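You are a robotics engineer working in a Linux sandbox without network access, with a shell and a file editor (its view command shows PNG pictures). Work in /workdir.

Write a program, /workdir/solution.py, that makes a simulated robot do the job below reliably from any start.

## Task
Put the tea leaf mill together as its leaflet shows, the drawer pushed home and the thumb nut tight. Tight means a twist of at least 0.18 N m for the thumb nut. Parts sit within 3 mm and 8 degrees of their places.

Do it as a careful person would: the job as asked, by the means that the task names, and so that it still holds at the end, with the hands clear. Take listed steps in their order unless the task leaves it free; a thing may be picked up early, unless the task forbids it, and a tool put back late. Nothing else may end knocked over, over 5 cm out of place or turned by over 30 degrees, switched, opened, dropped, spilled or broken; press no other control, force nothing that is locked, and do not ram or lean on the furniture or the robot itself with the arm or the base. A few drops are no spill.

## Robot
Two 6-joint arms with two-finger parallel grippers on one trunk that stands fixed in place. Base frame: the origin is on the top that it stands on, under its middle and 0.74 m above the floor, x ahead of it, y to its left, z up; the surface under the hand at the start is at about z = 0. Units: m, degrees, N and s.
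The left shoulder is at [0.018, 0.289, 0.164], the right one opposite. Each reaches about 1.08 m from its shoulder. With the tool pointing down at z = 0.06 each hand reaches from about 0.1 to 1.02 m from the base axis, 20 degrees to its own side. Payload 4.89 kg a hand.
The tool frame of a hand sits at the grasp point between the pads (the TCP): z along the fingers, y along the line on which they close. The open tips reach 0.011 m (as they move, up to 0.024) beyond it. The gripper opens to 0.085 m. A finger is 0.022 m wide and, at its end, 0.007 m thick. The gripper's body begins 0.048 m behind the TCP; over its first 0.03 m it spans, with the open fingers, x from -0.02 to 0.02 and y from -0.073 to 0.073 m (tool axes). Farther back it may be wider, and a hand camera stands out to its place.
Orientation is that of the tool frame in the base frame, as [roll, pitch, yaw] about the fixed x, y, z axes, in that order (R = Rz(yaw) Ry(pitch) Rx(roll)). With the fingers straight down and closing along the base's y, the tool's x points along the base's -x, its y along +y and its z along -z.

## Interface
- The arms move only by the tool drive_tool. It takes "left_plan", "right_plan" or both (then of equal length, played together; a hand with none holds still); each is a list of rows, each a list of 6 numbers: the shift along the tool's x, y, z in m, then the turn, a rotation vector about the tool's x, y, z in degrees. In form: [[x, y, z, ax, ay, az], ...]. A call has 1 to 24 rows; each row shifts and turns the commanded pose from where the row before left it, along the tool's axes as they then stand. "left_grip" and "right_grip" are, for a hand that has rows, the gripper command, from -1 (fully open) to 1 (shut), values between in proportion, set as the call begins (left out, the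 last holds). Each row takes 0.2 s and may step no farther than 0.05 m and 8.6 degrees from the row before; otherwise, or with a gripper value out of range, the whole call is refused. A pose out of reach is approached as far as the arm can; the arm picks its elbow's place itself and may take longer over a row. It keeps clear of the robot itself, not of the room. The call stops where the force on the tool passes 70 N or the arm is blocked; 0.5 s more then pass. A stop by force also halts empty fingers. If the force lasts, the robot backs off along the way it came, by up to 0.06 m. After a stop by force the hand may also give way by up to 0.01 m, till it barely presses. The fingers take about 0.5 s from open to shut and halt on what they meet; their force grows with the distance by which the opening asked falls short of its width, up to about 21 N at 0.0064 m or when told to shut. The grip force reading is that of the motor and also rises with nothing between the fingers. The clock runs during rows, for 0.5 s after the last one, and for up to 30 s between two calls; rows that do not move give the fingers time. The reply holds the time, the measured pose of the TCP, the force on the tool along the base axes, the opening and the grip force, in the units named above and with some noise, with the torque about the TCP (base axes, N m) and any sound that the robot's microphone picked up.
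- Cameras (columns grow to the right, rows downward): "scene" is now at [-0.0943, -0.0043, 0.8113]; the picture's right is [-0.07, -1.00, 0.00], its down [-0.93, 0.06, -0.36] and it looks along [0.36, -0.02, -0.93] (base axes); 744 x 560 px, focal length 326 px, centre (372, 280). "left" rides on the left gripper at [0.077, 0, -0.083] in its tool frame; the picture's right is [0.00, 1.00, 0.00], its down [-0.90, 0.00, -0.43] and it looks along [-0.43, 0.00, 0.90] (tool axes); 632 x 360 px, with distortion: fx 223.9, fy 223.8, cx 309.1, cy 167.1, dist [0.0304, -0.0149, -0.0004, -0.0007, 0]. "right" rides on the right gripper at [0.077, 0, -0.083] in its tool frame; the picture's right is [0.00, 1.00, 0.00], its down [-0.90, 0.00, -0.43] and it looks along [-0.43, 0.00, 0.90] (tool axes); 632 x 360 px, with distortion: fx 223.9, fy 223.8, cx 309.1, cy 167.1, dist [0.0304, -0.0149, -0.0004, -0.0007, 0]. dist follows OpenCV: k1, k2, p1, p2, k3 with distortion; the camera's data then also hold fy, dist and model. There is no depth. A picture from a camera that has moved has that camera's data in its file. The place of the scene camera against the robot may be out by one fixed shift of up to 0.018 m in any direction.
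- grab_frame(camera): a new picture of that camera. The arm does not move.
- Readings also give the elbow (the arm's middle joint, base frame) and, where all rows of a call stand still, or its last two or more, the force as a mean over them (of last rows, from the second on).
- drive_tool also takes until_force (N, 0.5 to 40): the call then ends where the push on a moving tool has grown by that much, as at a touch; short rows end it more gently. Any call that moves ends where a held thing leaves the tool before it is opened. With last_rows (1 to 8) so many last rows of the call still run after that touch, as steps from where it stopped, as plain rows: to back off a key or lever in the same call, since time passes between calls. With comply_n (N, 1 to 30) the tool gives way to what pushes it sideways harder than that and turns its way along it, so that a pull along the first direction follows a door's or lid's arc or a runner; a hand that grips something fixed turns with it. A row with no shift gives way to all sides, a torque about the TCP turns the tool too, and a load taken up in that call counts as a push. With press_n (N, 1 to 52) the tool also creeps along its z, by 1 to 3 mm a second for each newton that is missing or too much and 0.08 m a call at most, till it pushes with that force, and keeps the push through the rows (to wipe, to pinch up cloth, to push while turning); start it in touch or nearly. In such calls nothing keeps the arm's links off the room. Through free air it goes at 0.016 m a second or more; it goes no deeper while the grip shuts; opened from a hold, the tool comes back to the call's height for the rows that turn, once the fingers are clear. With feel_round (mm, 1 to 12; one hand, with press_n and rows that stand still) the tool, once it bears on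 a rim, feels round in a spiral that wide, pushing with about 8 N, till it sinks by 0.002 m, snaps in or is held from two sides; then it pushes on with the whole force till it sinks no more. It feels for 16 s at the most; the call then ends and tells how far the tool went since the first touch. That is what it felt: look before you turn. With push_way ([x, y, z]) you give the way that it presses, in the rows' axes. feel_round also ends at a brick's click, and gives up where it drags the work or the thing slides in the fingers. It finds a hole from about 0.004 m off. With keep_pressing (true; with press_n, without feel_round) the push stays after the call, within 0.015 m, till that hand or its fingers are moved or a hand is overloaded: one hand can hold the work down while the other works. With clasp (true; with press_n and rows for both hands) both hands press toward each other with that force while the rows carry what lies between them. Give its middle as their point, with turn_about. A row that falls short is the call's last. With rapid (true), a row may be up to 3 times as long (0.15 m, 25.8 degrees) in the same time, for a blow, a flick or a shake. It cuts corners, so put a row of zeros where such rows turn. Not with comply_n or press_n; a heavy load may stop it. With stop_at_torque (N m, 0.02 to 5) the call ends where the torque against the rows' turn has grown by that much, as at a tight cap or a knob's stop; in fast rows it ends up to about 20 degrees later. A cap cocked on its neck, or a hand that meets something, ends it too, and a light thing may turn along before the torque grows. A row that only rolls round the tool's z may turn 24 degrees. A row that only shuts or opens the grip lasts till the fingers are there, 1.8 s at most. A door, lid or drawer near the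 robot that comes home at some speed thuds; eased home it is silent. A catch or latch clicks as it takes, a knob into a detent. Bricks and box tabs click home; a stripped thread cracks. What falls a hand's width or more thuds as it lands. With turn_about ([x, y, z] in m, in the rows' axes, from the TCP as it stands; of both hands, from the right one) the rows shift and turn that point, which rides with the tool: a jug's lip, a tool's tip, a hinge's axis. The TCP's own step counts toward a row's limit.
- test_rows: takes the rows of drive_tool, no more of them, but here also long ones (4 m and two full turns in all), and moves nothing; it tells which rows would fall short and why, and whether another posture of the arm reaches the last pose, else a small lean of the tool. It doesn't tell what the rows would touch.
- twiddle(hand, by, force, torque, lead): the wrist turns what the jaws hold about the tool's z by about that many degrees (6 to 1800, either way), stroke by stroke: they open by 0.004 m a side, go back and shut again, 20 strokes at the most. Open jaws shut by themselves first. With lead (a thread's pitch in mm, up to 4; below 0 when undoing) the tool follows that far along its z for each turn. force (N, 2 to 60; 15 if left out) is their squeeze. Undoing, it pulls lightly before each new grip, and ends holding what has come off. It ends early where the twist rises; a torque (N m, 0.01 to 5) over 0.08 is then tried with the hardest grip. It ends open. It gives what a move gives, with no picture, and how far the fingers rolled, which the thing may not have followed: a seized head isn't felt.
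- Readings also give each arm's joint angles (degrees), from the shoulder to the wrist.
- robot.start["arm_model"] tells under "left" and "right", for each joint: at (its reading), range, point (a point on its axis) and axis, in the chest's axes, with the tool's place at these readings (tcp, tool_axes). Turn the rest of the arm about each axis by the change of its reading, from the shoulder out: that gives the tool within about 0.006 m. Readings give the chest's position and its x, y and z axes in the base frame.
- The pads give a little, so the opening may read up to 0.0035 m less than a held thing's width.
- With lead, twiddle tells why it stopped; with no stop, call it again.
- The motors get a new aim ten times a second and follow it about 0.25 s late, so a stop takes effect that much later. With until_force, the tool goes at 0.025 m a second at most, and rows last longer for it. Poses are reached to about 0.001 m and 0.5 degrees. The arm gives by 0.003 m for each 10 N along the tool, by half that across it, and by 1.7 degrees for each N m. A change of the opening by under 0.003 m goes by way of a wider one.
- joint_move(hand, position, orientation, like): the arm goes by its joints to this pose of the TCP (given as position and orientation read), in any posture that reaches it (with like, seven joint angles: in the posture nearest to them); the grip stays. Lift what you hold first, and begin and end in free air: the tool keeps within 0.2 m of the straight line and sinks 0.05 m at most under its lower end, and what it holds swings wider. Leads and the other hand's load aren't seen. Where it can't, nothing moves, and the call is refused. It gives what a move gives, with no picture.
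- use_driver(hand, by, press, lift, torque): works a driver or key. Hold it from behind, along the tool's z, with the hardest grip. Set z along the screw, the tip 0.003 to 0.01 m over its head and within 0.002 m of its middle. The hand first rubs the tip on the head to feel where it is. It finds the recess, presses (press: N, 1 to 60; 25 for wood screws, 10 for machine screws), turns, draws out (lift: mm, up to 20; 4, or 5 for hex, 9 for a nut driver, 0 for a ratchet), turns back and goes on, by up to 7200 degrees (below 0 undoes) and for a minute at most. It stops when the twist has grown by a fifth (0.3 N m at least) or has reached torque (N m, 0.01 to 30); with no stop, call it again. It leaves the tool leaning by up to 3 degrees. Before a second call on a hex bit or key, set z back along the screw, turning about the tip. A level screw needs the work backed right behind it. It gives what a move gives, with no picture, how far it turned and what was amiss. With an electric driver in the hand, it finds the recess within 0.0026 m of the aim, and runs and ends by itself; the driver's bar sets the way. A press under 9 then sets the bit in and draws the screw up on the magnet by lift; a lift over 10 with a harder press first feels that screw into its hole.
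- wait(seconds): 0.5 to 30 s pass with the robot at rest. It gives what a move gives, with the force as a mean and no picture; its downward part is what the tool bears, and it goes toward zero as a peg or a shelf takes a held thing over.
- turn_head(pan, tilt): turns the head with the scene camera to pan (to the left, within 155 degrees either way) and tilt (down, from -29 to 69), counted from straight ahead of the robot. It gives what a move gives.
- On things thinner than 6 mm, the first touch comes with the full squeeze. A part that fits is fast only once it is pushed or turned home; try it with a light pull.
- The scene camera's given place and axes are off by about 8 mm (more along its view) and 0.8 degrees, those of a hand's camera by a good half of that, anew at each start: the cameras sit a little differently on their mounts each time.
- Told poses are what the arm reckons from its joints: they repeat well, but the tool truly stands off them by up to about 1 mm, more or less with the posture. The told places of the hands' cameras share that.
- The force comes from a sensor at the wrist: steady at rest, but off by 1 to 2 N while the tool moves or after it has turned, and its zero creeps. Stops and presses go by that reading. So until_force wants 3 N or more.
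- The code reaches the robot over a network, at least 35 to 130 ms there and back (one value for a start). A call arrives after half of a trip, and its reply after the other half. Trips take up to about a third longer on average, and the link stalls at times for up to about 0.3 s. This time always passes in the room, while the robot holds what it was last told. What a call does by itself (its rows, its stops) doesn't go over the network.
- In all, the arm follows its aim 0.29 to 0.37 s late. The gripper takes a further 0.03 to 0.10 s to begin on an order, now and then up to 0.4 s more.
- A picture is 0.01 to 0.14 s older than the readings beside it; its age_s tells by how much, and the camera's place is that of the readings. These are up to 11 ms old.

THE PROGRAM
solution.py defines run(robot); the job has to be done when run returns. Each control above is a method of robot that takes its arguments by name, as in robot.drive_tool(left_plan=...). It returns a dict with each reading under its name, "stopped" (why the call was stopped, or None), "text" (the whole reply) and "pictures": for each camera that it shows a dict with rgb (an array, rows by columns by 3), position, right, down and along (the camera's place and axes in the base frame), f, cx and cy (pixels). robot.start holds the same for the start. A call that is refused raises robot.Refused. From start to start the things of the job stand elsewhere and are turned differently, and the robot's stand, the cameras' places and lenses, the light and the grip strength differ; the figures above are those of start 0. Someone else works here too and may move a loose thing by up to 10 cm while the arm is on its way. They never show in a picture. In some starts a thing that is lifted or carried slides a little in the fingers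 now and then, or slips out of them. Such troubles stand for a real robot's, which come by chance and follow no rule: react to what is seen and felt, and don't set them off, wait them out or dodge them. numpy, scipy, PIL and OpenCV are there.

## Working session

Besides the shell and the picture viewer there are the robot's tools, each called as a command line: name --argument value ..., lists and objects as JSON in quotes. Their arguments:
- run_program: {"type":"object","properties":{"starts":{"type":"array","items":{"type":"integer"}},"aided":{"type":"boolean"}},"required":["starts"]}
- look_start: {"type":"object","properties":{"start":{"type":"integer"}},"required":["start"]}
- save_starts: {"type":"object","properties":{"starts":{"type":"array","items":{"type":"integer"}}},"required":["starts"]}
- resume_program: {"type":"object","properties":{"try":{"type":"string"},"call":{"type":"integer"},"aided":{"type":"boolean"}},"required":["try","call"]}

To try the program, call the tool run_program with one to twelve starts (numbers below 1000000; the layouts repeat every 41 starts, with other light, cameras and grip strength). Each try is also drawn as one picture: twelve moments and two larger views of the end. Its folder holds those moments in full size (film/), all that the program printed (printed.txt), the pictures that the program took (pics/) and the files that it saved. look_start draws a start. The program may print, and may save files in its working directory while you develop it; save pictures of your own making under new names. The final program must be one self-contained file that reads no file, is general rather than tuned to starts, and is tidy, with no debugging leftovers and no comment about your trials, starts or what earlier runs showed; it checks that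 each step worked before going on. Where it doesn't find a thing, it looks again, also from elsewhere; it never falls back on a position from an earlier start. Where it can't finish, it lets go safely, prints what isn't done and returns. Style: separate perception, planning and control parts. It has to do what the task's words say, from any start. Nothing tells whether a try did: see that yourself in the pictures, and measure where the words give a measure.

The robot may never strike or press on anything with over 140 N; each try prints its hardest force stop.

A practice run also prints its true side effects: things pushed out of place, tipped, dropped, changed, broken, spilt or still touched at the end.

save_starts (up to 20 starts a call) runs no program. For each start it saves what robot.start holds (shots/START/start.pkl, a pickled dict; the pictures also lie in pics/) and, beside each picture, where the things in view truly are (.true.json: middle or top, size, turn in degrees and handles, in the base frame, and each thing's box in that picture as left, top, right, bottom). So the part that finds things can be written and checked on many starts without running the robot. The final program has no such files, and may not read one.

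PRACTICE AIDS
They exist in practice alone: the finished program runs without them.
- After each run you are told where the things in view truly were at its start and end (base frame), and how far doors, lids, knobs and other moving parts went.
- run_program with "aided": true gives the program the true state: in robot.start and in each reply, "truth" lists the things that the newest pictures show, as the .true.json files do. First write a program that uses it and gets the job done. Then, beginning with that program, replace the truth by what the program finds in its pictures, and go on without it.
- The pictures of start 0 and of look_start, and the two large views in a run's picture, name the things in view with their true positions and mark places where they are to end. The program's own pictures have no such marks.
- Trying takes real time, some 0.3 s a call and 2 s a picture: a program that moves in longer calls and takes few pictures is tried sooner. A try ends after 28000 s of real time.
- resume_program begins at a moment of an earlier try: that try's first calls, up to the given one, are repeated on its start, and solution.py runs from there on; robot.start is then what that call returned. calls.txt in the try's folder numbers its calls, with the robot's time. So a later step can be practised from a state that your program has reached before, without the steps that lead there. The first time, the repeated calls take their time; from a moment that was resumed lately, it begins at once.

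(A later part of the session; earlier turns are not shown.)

```bash
cd /workdir && wc -l src/*.py && cat src/a_geometry.py src/b_parts.py
```

```text
   168 src/a_geometry.py
   314 src/b_parts.py
   533 src/c_perception.py
   667 src/d_planning.py
   276 src/e_control.py
   315 src/f_job.py
  2273 total
import itertools
from dataclasses import dataclass, field, replace
from functools import cache, cached_property

import cv2
import numpy as np
from scipy.sparse.csgraph import dijkstra
from scipy.spatial.transform import Rotation

# =============================================================================
# Geometry: frames and shapes
# =============================================================================

X, Y, Z = range(3)
AXES = np.eye(3)
UP = AXES[Z]


def first(options):
    """The first option that is not None, or None."""
    return next((option for option in options if option is not None), None)


def unit(v):
    return v / np.maximum(np.linalg.norm(v, axis=-1, keepdims=True), 1e-12)


def wrap(degrees):
    return (degrees + 180.0) % 360.0 - 180.0


def heading(degrees):
    """The level unit vector at this azimuth."""
    a = np.radians(degrees)
    return np.stack([np.cos(a), np.sin(a), np.zeros_like(a)], axis=-1)


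def azimuth(v):
    return np.degrees(np.arctan2(v[..., 1], v[..., 0]))


class Frame:
    """A rigid transform: a position and axes (the columns of R)."""

    def __init__(self, p=(0.0, 0.0, 0.0), R=None):
        self.p = np.array(p, float)
        self.R = np.eye(3) if R is None else np.array(R, float)

    @staticmethod
    def upright(x, y, z=0.0, yaw=0.0):
        return Frame((x, y, z), Rotation.from_euler("z", yaw, degrees=True).as_matrix())

    @staticmethod
    def twist(v):
        """From a shift (m) and a rotation vector (rad)."""
        return Frame(v[:3], cv2.Rodrigues(np.array(v[3:], float))[0])

    def __mul__(self, other):
        return Frame(self.p + self.R @ other.p, self.R @ other.R)

    def __call__(self, points):
        return np.asarray(points) @ self.R.T + self.p

    def local(self, points):
        return (np.asarray(points) - self.p) @ self.R

    def inverse(self):
        return Frame(-self.p @ self.R, self.R.T)

    @property
    def yaw(self):
        return float(azimuth(self.R[:, 0]))

    @property
    def lean(self):
        return float(np.degrees(np.arccos(np.clip(self.R[2, 2], -1.0, 1.0))))


class Shape:
    """A closed triangle mesh with a material on each face."""

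    CREASE = np.cos(np.radians(35.0))

    def __init__(self, vertices, faces, materials, pieces=None):
        self.vertices = np.array(vertices, float)
        self.pieces = pieces or [self.vertices]  # the corners of each of the solids that it is made of
        self.faces = np.array(faces, int)
        self.materials = np.array(materials)
        a, b, c = self.vertices[self.faces].transpose(1, 0, 2)
        cross = np.cross(b - a, c - a)
        self.areas = np.linalg.norm(cross, axis=1) / 2
        self.normals = unit(cross)
        owner = {(f[i], f[(i + 1) % 3]): n for n, f in enumerate(self.faces.tolist()) for i in range(3)}
        edges = np.array([(i, j, n, owner[j, i]) for (i, j), n in owner.items() if i < j])
        bend = np.sum(self.normals[edges[:, 2]] * self.normals[edges[:, 3]], axis=1)
        edges, bend = edges[bend < 0.99999], bend[bend < 0.99999]
        self.edge_ends, self.edge_faces = edges[:, :2], edges[:, 2:]
        self.creased = bend < self.CREASE

    def __add__(self, other):
        return Shape(np.vstack([self.vertices, other.vertices]),
                     np.vstack([self.faces, other.faces + len(self.vertices)]),
                     np.concatenate([self.materials, other.materials]), self.pieces + other.pieces)

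    def at(self, frame):
        return Shape(frame(self.vertices), self.faces, self.materials, [frame(piece) for piece in self.pieces])

    @cached_property
    def samples(self):
        """Points spread evenly over the outside, with their normals times the area of each, and their materials."""
        count = 500
        face = np.searchsorted(np.cumsum(self.areas), (np.arange(count) + 0.5) / count * self.areas.sum())
        shares = np.random.default_rng(0).dirichlet((1, 1, 1), count)
        points = np.einsum("nk,nkj->nj", shares, self.vertices[self.faces[face]])
        outside = np.zeros(count, bool)
        for eye in unit(np.array([*itertools.product((-1, 1), (-1, 1), (-2, 2)), UP, -UP])):
            facing = self.normals[face] @ eye > 0
            outside |= facing & ~hidden(points - eye, self.vertices[self.faces] - eye)
        face = face[outside]
        return points[outside], self.normals[face] * self.areas.sum() / count, self.materials[face]


def hidden(points, triangles):
    """Which points lie behind a triangle, as seen from the origin."""
    a, b, c = triangles.transpose(1, 0, 2)
    normals = np.cross(b - a, c - a)
    offsets = np.sum(normals * a, axis=1)
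    a, b, c, normals, offsets = (v[offsets < 0] for v in (a, b, c, normals, offsets))
    rays = unit(points)
    inside = (rays @ np.cross(a, b).T <= 0) & (rays @ np.cross(b, c).T <= 0) & (rays @ np.cross(c, a).T <= 0)
    depth = offsets / np.minimum(rays @ normals.T, -1e-15)
    return (inside & (depth < np.linalg.norm(points, axis=1)[:, None] - 0.0008)).any(axis=1)


def sweep(loops, material, hollow):
    """Joins loops of equal length: up the outside, then (if hollow) down the inside."""
    loops = np.array(loops, float)
    count, n = loops.shape[:2]
    faces = []
    for k in range(count if hollow else count - 1):
        low, high = k * n, (k + 1) % count * n
        for i in range(n):
            j = (i + 1) % n
            faces += [(low + i, low + j, high + j), (low + i, high + j, high + i)]
    if not hollow:
        top = (count - 1) * n
        for i in range(1, n - 1):
            faces += [(0, i + 1, i), (top, top + i, top + i + 1)]
    return Shape(loops.reshape(-1, 3) / 1000, faces, [material] * len(faces))


def lathe(material, profile, hollow=True, sides=32):
    """A body of revolution from (radius, height) pairs in mm."""
    rim = heading(np.arange(sides) * 360.0 / sides)
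    return sweep([rim * r + UP * z for r, z in profile], material, hollow)


def rectangle(x0, x1, y0, y1, z):
    return [(x0, y0, z), (x1, y0, z), (x1, y1, z), (x0, y1, z)]


def block(material, x0, x1, y0, y1, z0, z1):
    """A box with these bounds in mm."""
    return sweep([rectangle(x0, x1, y0, y1, z0), rectangle(x0, x1, y0, y1, z1)], material, False)


def square(half, z):
    return rectangle(-half, half, -half, half, z)


# =============================================================================
# The things of the job (lengths of shapes in mm, all others in m)
# =============================================================================


@dataclass(frozen=True)
class Hold:
    """A way to take an upright part between the pads."""

    point: tuple  # in the part's frame: what the pads meet on, and the lowest that they may reach
    width: float
    tilts: tuple  # of the tool, the best first
    yaws: tuple = ()  # of the tool against the part; none where any will do


@dataclass(frozen=True)
class Pinch:
    """A way to take a part that has fallen over: along one of its axes, which must lie level."""

    axis: int
    point: tuple  # in the part's frame: between the middles of the pads
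    width: float


@dataclass(frozen=True, eq=False)
class Thing:
    """Its frame lies in its foot, with z up as it stands in the finished mill."""

    name: str
    shape: Shape
    round: bool = False
    likeness: int = 1  # how many times in a turn it looks much the same
    seat: tuple = ()  # its place in the mill's frame
    preset: float = 0.0  # how far round it is put on, for the nut to drag it back
    release: float = 0.0  # how far over its seat the fingers let go of it
    leeway: float = 0.004  # how far out of its seat it may seem to stand when it is home
    holds: tuple = ()  # to fit it
    spare_holds: tuple = ()  # only to fetch it from an awkward place
    falls: tuple = ()  # how else it may come to lie: turned about which of its axes, and how far
    pinches: tuple = ()
    inner: Frame = Frame()  # the part's own frame in this one

    @property
    def part(self):
        return self

    @property
    def settled(self):
        return self

    @property
    def forms(self):
        """As it stands, and as it may lie."""
        return [self, *(tipped(self, *fall) for fall in self.falls)]

    @cached_property
    def bounds(self):
        return self.shape.vertices.min(axis=0), self.shape.vertices.max(axis=0)

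    @property
    def height(self):
        return float(self.bounds[1][2])

    @property
    def middle(self):
        return (self.bounds[0] + self.bounds[1]) / 2

    @cached_property
    def radius(self):
        return float(np.linalg.norm((self.shape.vertices - self.middle)[:, :2], axis=1).max())


@dataclass(frozen=True, eq=False)
class Fallen(Thing):
    """A part that is turned about one of its axes. Its frame lies on the table under it."""

    upright: Thing = None
    axis: int = X
    angle: float = 0.0

    @property
    def part(self):
        return self.upright

    @property
    def settled(self):
        """The form in which it comes to rest if it is let go like this."""
        angles = [0, *(angle for axis, angle in self.part.falls if axis == self.axis)]
        return tipped(self.part, self.axis, min(angles, key=lambda angle: abs(angle - self.angle)))


@cache
def tipped(part, axis, angle):
    if angle == 0:
        return part
    turn = Frame.twist(np.r_[0, 0, 0, np.radians(angle) * AXES[axis]]) * Frame(-UP * part.middle)
    inner = Frame(-UP * turn(part.shape.vertices).min(axis=0)) * turn
    still_round = part.round and angle % 180 == 0
    return Fallen(part.name, part.shape.at(inner), still_round, likeness=1 if still_round or part is CRANK else 2,
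                  upright=part, axis=axis, angle=angle, inner=inner)


FACING_FRONT = Rotation.from_euler("x", 90, degrees=True).as_matrix()
ANY_TILT = (0, -32, -50)

# The drawer's slot opens toward the mill's -y; the crank is to point along its +x.
MILL = Thing(
    "leaf mill base",
    block("iron", -65.4, 65.4, -65.4, 65.4, 0, 11.2)
    + block("walnut", -52.7, -29.3, -52.7, 52.7, 11.2, 50.4)
    + block("walnut", 29.3, 52.7, -52.7, 52.7, 11.2, 50.4)
    + block("walnut", -29.3, 29.3, 31, 52.6, 11.2, 50.4)
    + block("walnut", -55.3, 55.3, -55.3, 55.3, 50.4, 75)
    + lathe("brass", [(32.7, 75), (32.7, 80.9), (25.8, 80.9), (25.8, 75)], sides=48)
    + lathe("steel", [(5, 75), (5, 147.5)], hollow=False, sides=16)
    + block("steel", -3.5, 3.5, -3.5, 3.5, 147.5, 158)
    + lathe("steel", [(2.3, 158), (2.3, 170)], hollow=False, sides=16),
    likeness=4, holds=(Hold((0, 0, 0.112), 0.010, (0,)),))
SPINDLE_TIP, THREAD_LEAD = 0.170, 0.00125
KNOB_HOME = -0.0705  # along the mill's y: the end of the drawer's knob

DRAWER = Thing(
    "powder drawer",
    sweep([rectangle(-27.9, 27.9, -40.3, 34.5, 0), rectangle(-27.9, 27.9, -40.3, 34.5, 34),
           rectangle(-24.7, 24.7, -36.8, 31.8, 34), rectangle(-24.7, 24.7, -36.8, 31.8, 3.1)], "beech", False)
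    + (sweep([rectangle(-25.9, 25.9, -14.9, 14.9, -40.5), rectangle(-27.9, 27.9, -17, 17, -34.5)], "beech", False)
       + lathe("brass", [(3.7, 40.3), (3.7, 48.1), (7.8, 48.5), (7.8, 58.7), (5.9, 60.8)], False, 16)
       ).at(Frame((0, 0, 0.017), FACING_FRONT)),
    likeness=2, seat=(0, -0.010, 0.014), leeway=0.0025,
    holds=(Hold((0, -0.025, 0.008), 0.056, (-32, -42), (-90,)),),
    spare_holds=(*(Hold((0, y, 0.008), 0.056, ANY_TILT, (-90, 90)) for y in (-0.02, 0, 0.02)),
                 *(Hold((0, y, 0.014), 0.004, (0, -20), (0, 180)) for y in (-0.038, 0.038)),
                 *(Hold((x, 0, 0.014), 0.004, (0, -32), (-90, 90)) for x in (-0.026, 0.026))),
    falls=((X, -90), (X, -180), (Y, 90), (Y, -90)),
    pinches=(Pinch(X, (0, 0, 0.017), 0.056), Pinch(Y, (0, 0.036, 0.03), 0.008), Pinch(Z, (0, 0, 0.017), 0.034)))
CONE = Thing(
    "burr cone",
    lathe("ceramic", [(16, 0), (16.1, 9.3), (10.1, 26), (5.2, 26), (5.2, 0)]),
    round=True, seat=(0, 0, 0.075), release=0.0075,
    holds=(Hold((0, 0, 0.002), 0.032, (-32, -42)),),
    spare_holds=(Hold((0, 0, 0.002), 0.032, ANY_TILT),),
    falls=((X, 90), (X, 110), (X, 180)),
    pinches=(Pinch(X, (0, 0, 0.009), 0.032), Pinch(Z, (0, 0, 0.013), 0.026)))
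RING = Thing(
    "burr ring",
    lathe("iron", [(23.7, 0), (23.7, 20), (19.7, 20), (19.7, 0)]),
    round=True, seat=(0, 0, 0.075),
    holds=(Hold((0, 0, 0.008), 0.048, (-32, -42)),),
    spare_holds=(Hold((0, 0, 0.004), 0.048, ANY_TILT),),
    falls=((X, 90),),
    pinches=(Pinch(X, (0, 0, 0.01), 0.048), Pinch(Z, (0, 0, 0.01), 0.02)))
HOPPER = Thing(
    "copper hopper",
    lathe("copper", [(27.6, 0), (27, 19), (28.4, 44), (29.2, 50), (27, 50), (25.4, 19), (24.8, 0)]),
    round=True, seat=(0, 0, 0.081),
    holds=(Hold((0, 0, 0.028), 0.058, (0,)), Hold((0, 0, 0.025), 0.058, (-32,))),
    spare_holds=(Hold((0, 0, 0.025), 0.058, ANY_TILT),),
    falls=((X, 90), (X, 180)),
    pinches=(Pinch(X, (0, 0, 0.028), 0.058), Pinch(Z, (0, 0, 0.025), 0.05)))
LID = Thing(
    "hopper lid",
    lathe("iron", [(23.5, 0), (23.5, 6), (29, 6), (29, 10), (11.4, 11.8), (11.4, 22.8), (5.2, 22.8), (5.2, 0)]),
    round=True, seat=(0, 0, 0.125),
    holds=(Hold((0, 0, 0.014), 0.023, (0, -32)),),
    spare_holds=(Hold((0, 0, 0.014), 0.023, ANY_TILT),),
    falls=((X, 90), (X, 144), (X, 180)),
    pinches=(Pinch(X, (0, 0, 0.008), 0.058), Pinch(Z, (0, 0, 0.011), 0.023)))
CRANK = Thing(
    "mill crank",
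    sweep([square(9.6, 0), square(9.6, 10.8), square(4.3, 10.8), square(4.3, 0)], "steel", True)
    + block("steel", 9.6, 76, -5.5, 5.5, 1, 4.2)
    + lathe("walnut", [(7.8, 6), (10.6, 15.7), (10.6, 30), (8, 35)], False, 16).at(Frame((0.072, 0, 0))),
    seat=(0, 0, 0.147), preset=4.5, leeway=0.006,
    holds=(Hold((0, 0, 0.002), 0.020, (0,), (0, 180)), Hold((0, 0, 0.002), 0.020, (-25,), (180,))),
    spare_holds=(Hold((0, 0, 0.002), 0.020, ANY_TILT, (180,)), Hold((0.072, 0, 0.014), 0.021, ANY_TILT)),
    falls=((X, 90), (X, -90), (Y, -162)),
    pinches=(Pinch(X, (0.072, 0, 0.024), 0.021), Pinch(Y, (0, 0, 0.005), 0.02), Pinch(Z, (0, 0, 0.005), 0.011)))
NUT = Thing(
    "thumb nut",
    lathe("brass", [(7, 0), (7, 4), (14, 4), (14, 13.4), (13.1, 15), (3, 15), (3, 0)]),
    round=True, seat=(0, 0, 0.158), release=0.007,
    holds=(Hold((0, 0, 0.005), 0.028, (0,)),),
    spare_holds=(Hold((0, 0, 0.003), 0.028, ANY_TILT),),
    falls=((X, 90), (X, 180)),
    pinches=(Pinch(X, (0, 0, 0.009), 0.028), Pinch(Z, (0, 0, 0.0075), 0.015)))

STEPS = (DRAWER, CONE, RING, HOPPER, LID, CRANK, NUT)  # in the leaflet's order

# The leaflet leans back from its foot line: x points behind it, y along the line.
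LEAFLET_HALF_WIDTH, LEAFLET_TOP, LEAFLET_LEAN, LEAFLET_DEPTH = 0.21, 0.265, 0.134, 0.193
LEAFLET_FACE, LEAFLET_BACK = (sweep([rectangle(x, x + 1, -210, 210, 0), rectangle(134, 135, -210, 210, 265)], "paper", False)
                              for x in (0, 192))
LEAFLET = Thing("leaflet", LEAFLET_FACE + LEAFLET_BACK)

FULL_OPENING = 0.085


def tip_reach(opening):
    """How far the finger tips reach beyond the TCP."""
    return float(np.interp(opening, [0.0, 0.018, 0.030, 0.042, 0.055, 0.068, 0.085],
                           [0.0240, 0.0242, 0.0235, 0.0222, 0.0200, 0.0166, 0.0109]))


@cache
def mill_shape(fitted):
    return sum((part.shape.at(Frame(part.seat)) for part in fitted), MILL.shape)


@dataclass
class Load:
    """A part in a hand. Its frames are given in the tool frame."""

    form: Thing  # the part, as it is to be set down
    hold: Hold | Pinch
    taken: Frame  # how it sat in the hand when the fingers shut
    for_fitting: bool = True  # else it is to be set down again
    looked: Frame = None  # how it then seemed to sit, to the camera
    slip: Frame = Frame()  # how it has moved since
    misses: int = 0  # how often it has failed to go in

    @property
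    def part(self):
        return self.form.part

    @property
    def spoilt(self):
        """Whether it had better be set down and taken anew."""
        change = self.pads.inverse() * self.slip * self.pads
        return self.misses > 1 or change.p[2] < -0.008 or change.lean > 12

    @property
    def in_tool(self):
        return self.slip * self.taken

    @property
    def pads(self):
        """Where the pads bear on it, with y from pad to pad and z along the part's own."""
        up = unit(self.in_tool.R[:, 2] * (1, 0, 1))
        return Frame((0, 0, tip_reach(self.hold.width) - 0.008), np.column_stack([np.cross((0, 1, 0), up), (0, 1, 0), up]))


class Setback(Exception):
    """A step did not go as planned."""


def expect(condition, otherwise):
    if not condition:
        raise Setback(otherwise)
    return condition


class Places(dict):
    """By thing: where it stands or lies by itself."""

    def __missing__(self, thing):
        raise Setback(f"the {thing.name} is not where it was")


@dataclass
class World:
    """What is known of the room. Places are frames in the robot's base frame."""

    wall: float = 0.52  # y of the wall along the table's left edge; at the least, just beyond the left arm's foot
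    table: np.ndarray = None  # its least and its greatest x and y
    places: Places = field(default_factory=Places)
    last_seen: dict = field(default_factory=dict)  # by part: the same, also when it has gone from there
    tumbled: set = field(default_factory=set)  # the parts that may lie any way up
    loads: dict = field(default_factory=dict)  # side: what that hand holds
    fitted: tuple = ()
    nut_tight: bool = False
    front_known: bool = False  # till then, the mill's place may be out by quarter turns
    caution: float = 0.0  # how much wider a berth than usual the arms give each other and the mast

    @property
    def floor(self):
        """The height above which a hand is clear of all that may be moved, or is not found yet."""
        return 0.19 if LEAFLET in self.places else 0.3

    def loose(self, thing):
        return thing not in self.fitted and all(load.part is not thing for load in self.loads.values())

    def form(self, part):
        """The part as it stands or lies; None where its place is not known."""
        return first(thing for thing in self.places if thing.part is part)

    def forget(self, part):
        self.places.pop(self.form(part), None)

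    def put(self, thing, place):
        self.forget(thing.part)
        self.places[thing] = self.last_seen[thing.part] = place

    def unfit(self, part):
        self.fitted = tuple(other for other in self.fitted if other is not part)

    def lose(self, part, point):
        """Notes that a part has fallen from about this point."""
        self.unfit(part)
        self.tumbled.add(part)
        self.last_seen[part] = Frame(point * (1, 1, 0))

    def lost_at_mill(self, part):
        return part in self.tumbled and part in self.last_seen and np.linalg.norm(self.last_seen[part].p - self.places[MILL].p) < 0.13

    def shape(self, thing):
        return mill_shape(self.fitted) if thing is MILL else thing.shape

    def seat(self, part):
        return self.places[MILL] * Frame.upright(*part.seat, part.preset)

    def everything(self):
        return {**self.places, **{part: self.seat(part) for part in self.fitted if MILL in self.places}}
```

```bash
cd /workdir && cat src/f_job.py
```

```text
# =============================================================================
# The job
# =============================================================================


class Job:
    """Fits the parts one by one. Each step is chosen from what is known at the time, so a setback only costs a step."""

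    SETBACKS = 20  # for one part
    CAUTIONS = (0.0, 0.008, 0.0, 0.016)  # by turns, so that a way that has failed is not just tried again
    GIVE = 1.5  # N: the push from the side that a part gives way to as it goes in
    SNUG = 0.1  # N m: the nut has begun to bear
    TIGHT = 0.25  # N m: what the nut needs, and what the wrist's reading may be out by

    def __init__(self, robot):
        self.link, self.world = Link(robot), World()
        self.hands = Hands(self.link, self.world)
        self.eyes = Eyes(self.link, self.hands, self.world)
        self.planner = self.hands.planner
        self.plays = itertools.cycle((0.001, 0.003, -0.001))  # how high over the slot's floor each try holds the drawer

    def do(self):
        """Returns the parts that could not be fitted."""
        for number, part in enumerate((*STEPS, DRAWER)):  # at the end, the drawer must still be home
            if not self.persist(lambda: self.fit(part), self.SETBACKS):
                return STEPS[number:] or (part,)
        return ()

    def persist(self, action, tries):
        for self.world.caution in itertools.islice(itertools.cycle(self.CAUTIONS), tries):
            try:
                self.get_clear()
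                action()
                return True
            except (Setback, self.link.robot.Refused) as setback:
                print("Setback:", setback)
        return False

    def get_clear(self):
        """Lifts the hands out of the work, and forgets what they no longer hold."""
        for side, arm in self.hands.arms.items():
            load = self.world.loads.get(side)
            if load and not arm.holds(load.hold):
                del self.world.loads[side]
                self.world.lose(load.part, arm.frame.p)
            self.hands.withdraw(side)

    def let_go(self):
        """Sets down whatever is still held."""
        for side, load in list(self.world.loads.items()):
            self.park(side, load)

    def fit(self, part):
        for _ in range(15):
            if part in self.world.fitted and MILL in self.world.places:
                return self.check(part)
            self.next_step(part)
        raise Setback(f"the {part.name} gets no nearer to its seat")

    def next_step(self, part):
        world, eyes, planner = self.world, self.eyes, self.planner
        if LEAFLET not in world.places:
            eyes.survey()
        elif MILL not in world.places:
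            eyes.seek(MILL)
        elif not eyes.mounts[SIDES[0]]:
            eyes.find_front(eyes.calibrate(SIDES[0]))
        elif not world.front_known:
            eyes.find_front()
        elif world.loads:
            (side, load), = world.loads.items()
            choice = load.for_fitting and not load.spoilt and planner.fitting(side, load)
            if choice:
                (self.slide_in if part is DRAWER else self.put_on)(choice, load)
            else:
                self.park(side, load)
        elif not world.form(part):
            if world.lost_at_mill(part) and np.isfinite(eyes.seating(part)):
                world.fitted += (part,)
            else:
                eyes.seek(part)
        elif part in world.tumbled:
            eyes.inspect(part)
        elif HOPPER not in world.fitted and not all(map(planner.at_seat, self.to_fit)):
            self.turn_mill(expect(planner.mill_move(self.to_fit), "there is no room round the mill"))
        else:
            form = world.form(part)
            grasp = expect(planner.direct(form) or planner.relay(form), f"the {part.name} cannot be reached")
            if eyes.mounts[grasp.choice.side]:
                self.take(grasp.choice, grasp.load)
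            else:
                eyes.calibrate(grasp.choice.side)

    @property
    def to_fit(self):
        return [part for part in STEPS if part not in self.world.fitted]

    def take(self, choice, load):
        """Takes a part up from the table."""
        world, part, hold, side = self.world, load.part, load.hold, choice.side
        form = world.form(part)
        planned = world.places[form]
        arm = self.hands.reach(choice)
        arm.open(gape(hold))
        try:
            for backs in ((0.07, 0.05), (0.0,)):
                self.eyes.see(side, form)
                place = world.places[form]
                grip = carried(choice.way[-1], planned, Frame(place.p, planned.R) if form.round else place)
                self.hands.check_way(side, [backed_off(grip, back) for back in (*backs, 0)], [part])
                met = arm.feel(*(backed_off(grip, back) for back in backs))
                expect(not met, f"the fingers met something over the {part.name}")
            arm.shut()
            if not arm.grips(hold):
                arm.open(gape(hold))
                world.tumbled.add(part)
                raise Setback(f"the fingers missed the {part.name}")
        except Setback:
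            arm.feel(backed_off(arm.state, max(0.08 - arm.state[2], 0)), force=12)
            raise
        load.taken = Frame((arm.frame.inverse() * tool_frame(grip)).p * (1, 0, 1)) * load.taken
        world.loads[side] = load
        world.forget(part)
        self.eyes.look(side)
        arm.move(backed_off(grip, 0.07), choice.way[0], step=0.02)

    def release(self, arm, load):
        arm.open(slack_grip(load.hold))
        del self.world.loads[arm.side]

    def park(self, side, load):
        """Sets a held part down on the table."""
        world, name = self.world, load.part.name
        choice = expect(self.planner.parking(side, load), f"there is no room for the {name}")
        arm = self.hands.reach(choice)
        spot = tool_frame(choice.way[-1]) * load.in_tool
        self.eyes.look(side)
        down = placing_state(load, spot, choice.way[-1][3])
        self.hands.check_way(side, [down], [])
        arm.feel(shifted(down, -UP * 0.001), force=4)
        expect(arm.holds(load.hold) and arm.state[2] < down[2] + 0.02, f"the {name} did not get to the table")
        if isinstance(load.hold, Pinch) or arm.state[2] > down[2] + 0.008:
            world.tumbled.add(load.part)
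        self.release(arm, load)
        world.put(load.form.settled, Frame.upright(*spot.p[:2], 0, spot.yaw))
        arm.move(choice.way[0])
        self.eyes.look(side)

    def turn_mill(self, choice):
        """Lifts the mill by its spindle just clear of the table, and sets it down turned."""
        world, hold = self.world, MILL.holds[0]
        arm = self.hands.reach(choice)
        arm.open(gape(hold))
        planned = world.places[MILL]
        self.eyes.see(choice.side, MILL)
        mill = world.places[MILL]
        _, grip, *_, goal, perch = (shifted(state, mill.p - planned.p) for state in choice.way)
        expect(not arm.feel(grip), "the fingers met something over the mill")
        start = arm.frame
        try:
            arm.shut()
            expect(arm.grips(hold), "the fingers missed the spindle")
            world.front_known = bool(world.fitted)
            arm.move(shifted(grip, UP * 0.011), step=0.004)
            arm.move(shifted(goal, UP * 0.011), step=0.01)
        finally:
            arm.go([np.r_[arm.state[:2], grip[2] - 0.004, arm.state[3:]]], 0.003)
            moved = arm.frame * start.inverse() * mill
            world.put(MILL, Frame.upright(*moved.p[:2], 0, moved.yaw))
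            arm.open(gape(hold))
        arm.move(perch)
        self.eyes.look(choice.side)

    def line_up(self, arm, goal):
        """Looks and moves in turn, till the hand is at the goal, which follows from the mill and the load as seen."""
        for count in range(5):
            self.eyes.see(arm.side, MILL, may_hide=True)
            state = goal()
            miss = np.abs(state - arm.state)
            if count and miss[:3].max() < 0.002 and miss[3:].max() < 1.5:
                return
            self.hands.check_way(arm.side, [state], [MILL, *self.world.fitted])
            expect(not arm.feel(raised(state, arm.state[2]), state), "the part met something on its way to the mill")
        raise Setback("the part does not come into line with the mill")

    def put_on(self, choice, load):
        """Lowers a held part over the spindle to its seat."""
        world, part = self.world, load.part
        arm = self.hands.reach(choice)
        load.misses += 1

        def state(height):
            return shifted(placing_state(load, world.seat(part), choice.way[0][3]), UP * (height - part.seat[2]))

        def left():
            """How far it has still to go."""
            return arm.state[2] - state(part.seat[2] + part.release)[2]

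        self.line_up(arm, lambda: state(SPINDLE_TIP + 0.008))
        push = 5 if part is NUT else 12
        arm.feel(state(SPINDLE_TIP + 0.004), state(part.seat[2] + part.release - 0.0015), force=push, comply_n=self.GIVE)
        for _ in range(2):
            if arm.holds(load.hold) and left() > 0.002:
                self.eyes.look(arm.side)
            if arm.holds(load.hold) and left() > 0.002:
                arm.feel_round()
            if arm.holds(load.hold) and left() > 0.002:
                arm.feel(shifted(arm.state, -UP * (left() + 0.0015)), force=push, comply_n=self.GIVE)
        expect(arm.holds(load.hold), f"the {part.name} has slipped out of the fingers")
        expect(left() < 0.003, f"the {part.name} does not go down")
        world.fitted += (part,)
        try:
            if part is NUT:
                self.tighten(arm, load.hold, choice.way[0][3])
        finally:
            self.release(arm, load)
        arm.move(raised(arm.state, choice.way[0][2]), step=0.02)

    def tighten(self, arm, hold, yaw):
        """Screws the held nut down in long strokes, each from this yaw, and twists it tight once it bears."""
        again = shifted(holding_state(hold, self.world.seat(NUT), yaw, 0), UP * 0.001)
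        for _ in range(15):
            if arm.roll(yaw - 2 * STROKE, THREAD_LEAD, stop_at_torque=self.SNUG):
                reply = self.link.call("twiddle", hand=arm.side, by=90, force=15, torque=self.TIGHT, lead=1000 * THREAD_LEAD)
                self.world.nut_tight = "torque asked" in (reply["stopped"] or "")
                if self.world.nut_tight:
                    return
            arm.open(slack_grip(hold))
            arm.roll(yaw)
            arm.move(again)
            arm.shut()
            expect(arm.grips(hold), "the thumb nut has come off")
        raise Setback("the thumb nut does not get tight")

    def slide_in(self, choice, load):
        """Slides the held drawer into its slot as far as the fingers allow, and pushes it home."""
        world, play = self.world, next(self.plays)
        arm = self.hands.reach(choice)
        load.misses += 1

        def states():
            return drawer_states(load, world.places[MILL], choice.way[0][3], play)

        self.line_up(arm, lambda: states()[0])
        mill, (out, inside) = world.places[MILL], states()
        first_depth, last_depth = mill.local([out[:3], inside[:3]])[:, 1]
        way = [at_depth(out, mill, first_depth + 0.005), at_depth(out, mill, first_depth + 0.024)]
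        try:
            for depth in (first_depth + 0.024, last_depth):
                arm.feel(*way, force=10, comply_n=self.GIVE)
                self.eyes.see(arm.side, MILL, may_hide=True)
                mill = world.places[MILL]
                expect(arm.holds(load.hold) and mill.local(arm.state[:3])[1] > depth - 0.004, "the drawer does not go in")
                way = [at_depth(arm.state, mill, last_depth)]
        except Setback:
            arm.feel(at_depth(arm.state, world.last_seen[MILL], first_depth - 0.004), force=10)
            raise
        self.release(arm, load)
        world.fitted += (DRAWER,)
        self.push_home(arm, *choice.way[0][3:])

    def push_home(self, arm, yaw, tilt):
        mill = self.world.places[MILL]
        behind, home = pushing_states(mill, yaw + wrap(4 * (mill.yaw - yaw)) / 4, tilt)
        expect(not arm.feel(behind), "the fingers met something before the drawer")
        arm.shut()
        arm.feel(shifted(home, mill.R[:, 1] * 0.002), force=3)
        clear = shifted(arm.state, -mill.R[:, 1] * 0.015)
        arm.move(clear, step=0.01)
        arm.move(raised(clear, PERCH))
        arm.open()

    def check(self, part):
        """Looks whether a fitted part is in its seat, and sets about mending it if not."""
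        world, out = self.world, self.eyes.seating(part)
        if out < part.leeway and (part is not NUT or world.nut_tight):
            return
        if np.isinf(out):
            world.lose(part, world.seat(part).p)
        elif part is DRAWER:
            choice = expect(self.planner.pushing(), "the drawer's knob cannot be reached")
            self.push_home(self.hands.reach(choice), *choice.way[0][3:])
        else:
            self.take_again(expect(self.planner.at_seat(part), f"the {part.name} cannot be reached"), out)
        raise Setback(f"the {part.name} was not home")

    def take_again(self, grasp, out):
        """Takes hold of a part that stands so far out of its seat: the nut to tighten it, another to put it on anew."""
        world, load, yaw = self.world, grasp.load, grasp.choice.way[0][3]
        part, arm = load.part, self.hands.reach(grasp.choice)
        arm.open(gape(load.hold))
        self.eyes.see(arm.side, MILL, may_hide=True)
        grip = shifted(placing_state(load, world.seat(part), yaw), UP * (out if part is NUT else max(out, part.release)))
        expect(not arm.feel(grip), f"the fingers met something over the {part.name}")
        arm.shut()
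        try:
            expect(arm.grips(load.hold), f"the fingers missed the {part.name}")
            if part is NUT:
                self.tighten(arm, load.hold, yaw)
            else:
                world.unfit(part)
                world.loads[arm.side] = load
        finally:
            if arm.side not in world.loads:
                arm.open(gape(load.hold))


def run(robot):
    job = Job(robot)
    undone = job.do()
    if undone:
        job.persist(job.let_go, 3)
        print("Not done:", ", ".join(part.name for part in undone))
```

```bash
cd /workdir && cat src/d_planning.py | head -340
```

```text
# =============================================================================
# Planning
#
# A hand's state is [x, y, z, yaw, tilt]: the TCP, and the tool turned from
# straight down. The camera is on the side opposite to the yaw, and a positive
# tilt lowers it. The yaw is not wrapped, so it tells how the wrist is wound.
# =============================================================================


SIDES = ("right", "left")  # the right hand first: the wall hems the left one in
OTHER = {"left": "right", "right": "left"}


def tool_axes(states):
    """The tool's axes, as columns, for an array of states."""
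    ahead, side = heading(states[..., 3]), heading(states[..., 3] + 90)
    tilt = np.radians(states[..., 4:5])
    return np.stack([-ahead * np.cos(tilt) - UP * np.sin(tilt), side,
                     ahead * np.sin(tilt) - UP * np.cos(tilt)], axis=-1)


def tool_frame(state):
    return Frame(state[:3], tool_axes(np.asarray(state, float)))


def shifted(state, shift):
    return np.asarray(state, float) + np.r_[shift, 0.0, 0.0]


def between(a, b, step=0.012, turn=4.0):
    """States on the straight way from a to b, both included."""
    count = max(np.linalg.norm(b[:3] - a[:3]) / step, np.linalg.norm(b[3:] - a[3:]) / turn)
    return np.linspace(a, b, int(np.ceil(count)) + 1)


def segment_distance(points, a, b):
    along = np.sum((points - a) * (b - a), axis=-1, keepdims=True) / np.sum((b - a) ** 2, axis=-1, keepdims=True)
    return np.linalg.norm(points - a - np.clip(along, 0, 1) * (b - a), axis=-1)


def capsule_distances(points, capsules):
    """From each of the points to each of the capsules (end, end, radius), along a new last axis."""
    a, b, radii = map(np.array, zip(*capsules))
    span = np.sum((b - a) ** 2, axis=1)
    along = points @ (b - a).T - np.sum(a * (b - a), axis=1)
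    share = np.clip(along / span, 0, 1)
    square = np.sum(points**2, axis=-1, keepdims=True) - 2 * points @ a.T + np.sum(a**2, axis=1)
    return np.sqrt(np.abs(square + share * (share * span - 2 * along))) - radii


def box_distance(points, low, high):
    out = np.maximum(np.asarray(low) - points, points - np.asarray(high))
    return np.linalg.norm(np.maximum(out, 0), axis=-1) + np.minimum(out.max(axis=-1), 0)


def leaflet_distance(points):
    x, y, z = np.moveaxis(points, -1, 0)
    front = unit(np.array([-LEAFLET_TOP, LEAFLET_LEAN]))
    back = unit(np.array([LEAFLET_TOP, LEAFLET_DEPTH - LEAFLET_LEAN]))
    profile = np.max([front[0] * x + front[1] * z, back[0] * (x - LEAFLET_DEPTH) + back[1] * z,
                      z - LEAFLET_TOP], axis=0)
    beside = np.abs(y) - LEAFLET_HALF_WIDTH
    return np.hypot(np.maximum(profile, 0), np.maximum(beside, 0)) + np.minimum(np.maximum(profile, beside), 0)


def thing_distance(thing, points):
    """From points in a thing's frame to a simple hull of it."""
    if thing is LEAFLET:
        return leaflet_distance(points) - 0.007
    if thing is MILL:
        return np.min([box_distance(points, (-0.066, -0.066, 0), (0.066, 0.066, 0.012)),
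                       box_distance(points, (-0.055, -0.055, 0), (0.055, 0.055, 0.078)),
                       segment_distance(points, UP * 0.08, UP * (SPINDLE_TIP - 0.004)) - 0.005], axis=0)
    if thing.round:
        rim = np.hypot(points[..., 0], points[..., 1])
        return box_distance(np.stack([rim, points[..., 2]], axis=-1), (-1, 0), (thing.radius, thing.height))
    return box_distance(points, *thing.bounds)


def hand_balls(opening):
    """Balls [x, y, z, radius] that cover the fingers, the gripper and its camera, in the tool frame."""
    tip, half = tip_reach(opening), opening / 2
    balls = [(0, 0, z, 0.041) for z in (-0.105, -0.14, -0.175, -0.21)]
    balls += [(-0.038, 0, -0.1, 0.022), (0.055, 0, -0.105, 0.02), (0.084, 0, -0.097, 0.028)]
    for s in (-1, 1):
        balls += [(x, s * (half + 0.0035), tip - z, 0.005) for x in (-0.007, 0.007) for z in (0.005, 0.014)]
        balls += [(0, s * (half + 0.006), tip - 0.028, 0.013), (0, s * (half + 0.008), tip - 0.048, 0.018),
                  (0, s * (0.04 + 0.18 * opening), -0.062, 0.02), (0, s * 0.02, -0.07, 0.022)]
    return np.array(balls)


def load_balls(load):
    """Balls that cover a held part, in the tool frame."""
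    form, in_tool = load.form, load.in_tool
    low, high = form.bounds
    if form.round:
        radius = min(form.radius, form.height / 2)
        ring = heading(np.arange(0, 360, 45)) * (form.radius - radius) + form.middle
        return np.c_[in_tool(ring), np.full(len(ring), radius * 1.15)]
    radius = (high - low).min() / 2
    grid = itertools.product(*(np.linspace(a + radius, b - radius, int(np.ceil((b - a) / radius / 1.5 - 0.3)))
                               for a, b in zip(low, high)))
    centres = in_tool(list(grid))
    return np.c_[centres, np.full(len(centres), radius * 1.15)]


class Linkage:
    """One arm's links, in the elbow-up posture that it starts in."""

    def __init__(self, model, chest):
        self.base, shoulder, _, elbow, wrist, knuckle, _ = np.array(model["point"]) + chest
        tcp, pointing = np.array(model["tcp"]) + chest, np.array(model["tool_axes"])[2]
        inward = unit(shoulder - self.base)
        self.side = np.sign(self.base[1])
        self.upper_offset, self.fore_offset, self.tool_offset = (np.array([shoulder, elbow, knuckle]) - self.base) @ inward
        self.upper = np.linalg.norm(np.cross(elbow - shoulder, inward))
        self.fore = np.linalg.norm(wrist - elbow)
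        self.tool = (tcp - knuckle) @ pointing
        self.link = np.linalg.norm(tcp - self.tool * pointing - knuckle)
        self.limits = np.delete(model["range"], 2, axis=0)

    def solve(self, states):
        """The joints' slack (degrees; below 0 out of reach) and the links, as (end, end, radius) by name."""
        axes = tool_axes(states)
        pointing = axes[..., 2]
        corner = states[:, :3] - self.tool * pointing
        out = corner - self.base
        span = np.maximum(np.hypot(out[:, 0], out[:, 1]), 1e-6)
        swing = azimuth(out) + self.side * np.degrees(np.arcsin(np.minimum(self.tool_offset / span, 1)))
        ahead, inward = heading(swing), heading(swing - 90 * self.side)
        link = unit(np.cross(inward, pointing)) * self.side
        knuckle = corner - self.link * link
        reach, rise = np.sum((knuckle - self.base) * ahead, axis=1), knuckle[:, 2] - self.base[2]
        far = np.hypot(reach, rise)
        bend = np.arccos(np.clip((far**2 - self.upper**2 - self.fore**2) / (2 * self.upper * self.fore), -1, 1))
        lean = np.arctan2(reach, rise) - np.arctan2(self.fore * np.sin(bend), self.upper + self.fore * np.cos(bend))
        nod = lean + bend + np.arctan2(link[:, 2], np.sum(link * ahead, axis=1))
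        splay = np.degrees(np.arccos(np.clip(np.sum(inward * pointing, axis=1), -1, 1)))
        roll = np.degrees(np.arctan2(np.sum(link * axes[..., 1], axis=1), np.sum(link * -axes[..., 0], axis=1)))
        roll = states[:, 3] - swing + wrap(-roll - states[:, 3] + swing)
        joints = np.c_[-self.side * swing, np.degrees(np.c_[lean, bend, nod]), splay, self.side * roll]
        slack = np.minimum(joints - self.limits[:, 0], self.limits[:, 1] - joints).min(axis=1)
        slack = np.min([slack, np.degrees(bend) - 8, 58 - np.abs(splay - 90),
                        (span - self.tool_offset - 0.025) * 1000], axis=0)
        shoulder = self.base + self.upper_offset * inward
        elbow = shoulder + self.upper * (ahead * np.sin(lean)[:, None] + UP * np.cos(lean)[:, None])
        step = (self.upper_offset - self.fore_offset) * inward
        wrist = knuckle - (self.tool_offset - self.fore_offset) * inward
        base = np.broadcast_to(self.base, shoulder.shape)
        links = {"base": (base * (1, 1, 0), base + 0.02 * UP, 0.063),
                 "shoulder": (base + 0.038 * inward, shoulder + 0.02 * inward, 0.06),
                 "upper arm": (shoulder, elbow, 0.051),
                 "bulge": (elbow + 0.17 * (shoulder - elbow), elbow + 0.15 * (shoulder - elbow), 0.075),
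                 "elbow": (elbow + 0.01 * inward, elbow - step + 0.012 * inward, 0.057),
                 "forearm": (elbow - step, wrist, 0.04),
                 "wrist": (wrist - 0.02 * inward, knuckle, 0.041),
                 "knuckle": (knuckle - 0.01 * link, corner + 0.01 * link, 0.041),
                 "hand": (corner - 0.02 * pointing, corner + 0.13 * pointing, 0.041)}
        return slack, links

    def swing(self, state):
        """The azimuth of the arm's plane, which is the yaw with the wrist at its middle."""
        out = state[:3] - self.tool * tool_axes(state)[:, 2] - self.base
        lead = np.degrees(np.arcsin(min(self.tool_offset / max(np.hypot(*out[:2]), 1e-6), 1)))
        return azimuth(out) + self.side * lead

    def unwound(self, state):
        """The same pose, with the yaw at which the wrist is within half a turn of its middle."""
        state = np.array(state, float)
        swing = self.swing(state)
        state[3] = swing + wrap(state[3] - swing)
        return state


MAST = [(np.array(a), np.array(b), radius) for a, b, radius in (
    ((0.0, 0, 0.0), (0.0, 0, 0.035), 0.056),
    ((0.035, 0, 0.08), (-0.1, 0, 0.085), 0.037),
    ((-0.01, 0, 0.1), (-0.13, 0, 0.8), 0.018),
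    ((-0.11, -0.05, 0.84), (-0.11, 0.05, 0.84), 0.08))]


def arm_capsules(linkage, state):
    """An arm with its hand, as (end, end, radius)."""
    hand = tool_frame(state)
    return [(a[0], b[0], radius) for a, b, radius in linkage.solve(state[None])[1].values()] + [
        (*hand([(0, -0.04, -0.05), (0, 0.04, -0.05)]), 0.04),
        (*hand([(0, -0.04, -0.01), (0, 0.04, -0.01)]), 0.025),
        (*hand([(0, 0, -0.1), (0.084, 0, -0.097)]), 0.03)]


class Space:
    """The room for one hand's moves, with the other arm standing still.

    Gaps are what is left beyond the margins, so any gap of 0 or more will do.
    """

    HAND_MARGIN, LINK_MARGIN = 0.035, 0.04  # from the arms, as the robot itself keeps them
    ROOM_MARGIN = 0.012
    CRUISE_MARGIN, CLOSE_MARGIN = 0.02, 0.003

    def __init__(self, world, linkage, opening, load=None, other_arm=()):
        self.world, self.linkage, self.other_arm = world, linkage, other_arm
        self.balls = hand_balls(opening)
        self.bare = len(self.balls)
        if load is not None:
            self.balls = np.vstack([self.balls, load_balls(load)])

    def gaps(self, states, close=False, touching=()):
        """The least gap at each state; close work may go low, and among the things it is touching."""
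        return self.all_gaps(states, close, touching).min(axis=1)

    def all_gaps(self, states, close=False, touching=()):
        """A row for each state, a column for each obstacle."""
        states = np.atleast_2d(states)
        slack, links = self.linkage.solve(states)
        hand = states[:, None, :3] + np.einsum("nij,bj->nbi", tool_axes(states), self.balls[:, :3])
        points, radii = [hand], [self.balls[:, 3]]
        for name, count in (("hand", 2), ("knuckle", 4), ("wrist", 4), ("forearm", 10),
                            ("elbow", 4), ("bulge", 1), ("upper arm", 10), ("shoulder", 4)):
            a, b, radius = links[name]
            points.append(np.linspace(a, b, count, axis=1))
            radii.append(np.full(count, radius))
        points, radii = np.concatenate(points, axis=1), np.concatenate(radii)
        held, outer = len(self.balls), len(self.balls) + 6
        apart = np.full(len(radii), self.LINK_MARGIN)
        apart[:held], apart[self.bare:held] = self.HAND_MARGIN, self.CLOSE_MARGIN
        apart += self.world.caution

        def least(distances, margins):
            return (distances - (radii + margins)[:distances.shape[1]]).min(axis=1)

        gaps = [(slack - 3) / 300, least(self.world.wall - points[..., 1], self.ROOM_MARGIN)]
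        gaps.append(least(capsule_distances(points, MAST).min(axis=2), self.ROOM_MARGIN + self.world.caution))
        if self.other_arm:
            gaps.append(least(capsule_distances(points, self.other_arm).min(axis=2), apart))
        for name, count in (("base", outer), ("shoulder", outer), ("upper arm", outer), ("bulge", held),
                            ("forearm", self.bare)):
            a, b, radius = links[name]
            gaps.append(least(segment_distance(points[:, :count], a[:, None], b[:, None]) - radius, apart))
        gaps.append(least(hand[:, :7, 2], 0.008) if close else least(hand[..., 2], self.world.floor))
        gaps.append((points[..., 2] - radii)[:, held + 2:].min(axis=1) - HOPPER.height - self.ROOM_MARGIN)
        for thing, place in self.world.everything().items():
            if thing.part not in touching:
                reach = points if thing in (MILL, LEAFLET) else hand
                gaps.append(least(thing_distance(thing, place.local(reach)),
                                  self.CLOSE_MARGIN if close else self.CRUISE_MARGIN))
        return np.transpose(gaps)

    def way_out(self, start):
        """The corners of a way up out of the work, as far as there is room, and then off whatever it is too near to."""
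        rise = between(start, raised(start, PERCH))
        gaps = self.gaps(rise, close=True, touching=(MILL, *STEPS))
        top = rise[np.minimum.accumulate(gaps) >= min(gaps[0], 0) - 0.001][-1]
        steps = 0.025 * unit(np.array(list(itertools.product((0, -1, 1), repeat=3))))
        aside = np.array([shifted(top, step) for step in steps])
        scores = np.minimum(self.gaps(aside, close=True), 0.005)
        scores[0] += 0.007
        return [top, aside[scores.argmax()]]

    def route(self, start, goal):
        """The corners of a clear way from start to goal, or None. Only by its ends is it as near to things as they are."""
        ends = np.array([start, goal])
        end_gaps = self.all_gaps(ends)

        def free(states):
            away = np.linalg.norm((states[:, None] - ends)[..., :2], axis=2)
            bars = (end_gaps + 0.25 * np.maximum(away - 0.06, 0)[..., None]).min(axis=1)
            return (self.all_gaps(states) >= np.minimum(bars, 0) - 0.001).all(axis=1)

        def clear(a, b):
            return free(between(a, b)).all()

        if self.gaps(goal, close=True, touching=(MILL, *STEPS))[0] < -0.004:
            return None
        if clear(start, goal):
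            return [goal]
        stops = np.vstack([ends, *(some[free(some)][:50] for some in self._stops(start, goal))])
        apart = stops[:, None] - stops
        costs = (np.linalg.norm(apart[..., :3], axis=2) + np.linalg.norm(apart[..., 3:], axis=2) / 400) ** 1.5 + 0.03
        passed = set()
        for _ in range(150):
            before = dijkstra(costs, indices=1, return_predecessors=True)[1]
            path = [0]
            while before[path[-1]] >= 0:
                path.append(before[path[-1]])
            for leg in set(zip(path, path[1:])) - passed:
                if clear(*stops[list(leg)]):
                    passed.add(leg)
                else:
                    costs[leg] = costs[leg[::-1]] = np.inf
            if passed.issuperset(zip(path, path[1:])):
                return self._shorten(stops[path], clear) if len(path) > 1 else None
        return None

    @staticmethod
    def _stops(start, goal):
        """Some lots of states that a way might go by."""
        random = np.random.default_rng(0)
        yield np.array([np.r_[end[:2], max(end[2], z), end[3], tilt]
                        for end in (start, goal) for z in (0, 0.25, 0.32) for tilt in (end[4], 0)])
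        for end in (start, goal):
            yield end + random.normal(0, (0.07, 0.07, 0.05, 25, 12), (150, 5))
        low, high = sorted((start[3], goal[3]))
        for reach in (0.3, 0.6):
            yield random.uniform((0.15, -reach, 0.22, low - 25, 0), (0.2 + reach, reach, 0.2 + reach / 2, high + 25, 0), (150, 5))

    @staticmethod
    def _shorten(way, clear):
        corners, at = [], 0
        while at < len(way) - 1:
            at = next((k for k in range(len(way) - 1, at + 1, -1) if clear(way[at], way[k])), at + 1)
            corners.append(way[at])
        return corners


CAMERA_IN_TOOL = np.array([0.077, 0.0, -0.083])
CLEAR_SIGHT = 19.0  # the angle from the tool's z at which the camera looks past the fingers, with room all round
ALL_YAWS = np.arange(0, 360, 15.0)
STROKE = 150.0  # how far to either side of its middle the wrist turns the nut
PERCH = 0.225  # the height of the TCP from which it looks before it goes down


def viewing_state(target, yaw, slant, distance):
    """The camera looks at the target in the yaw's direction, slanting from straight down; backward if below 0."""
    camera = target - distance * tool_frame([0, 0, 0, yaw, slant]).R[:, 2]
    tilt = slant - CLEAR_SIGHT
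    return np.r_[camera - tool_frame([0, 0, 0, yaw, tilt])(CAMERA_IN_TOOL), yaw, tilt]


def holding_state(hold, place, yaw, tilt):
    """The state that puts the pads on the hold. Tilted pads meet it near their lowest corner."""
    across, _, pointing = tool_frame([0, 0, 0, yaw, tilt]).R.T
    tip = place(hold.point) - 0.0066 * np.clip(tilt / 30, -1, 1) * across * (1, 1, 0) + 0.011 * abs(across[2]) * UP
    return np.r_[tip - tip_reach(hold.width) * pointing, yaw, tilt]


def pinching(form, place, pinch, turn, yaw, tilt):
    """The state that pinches a fallen part, and the load, which is to be set down turned toward upright by so much."""
```

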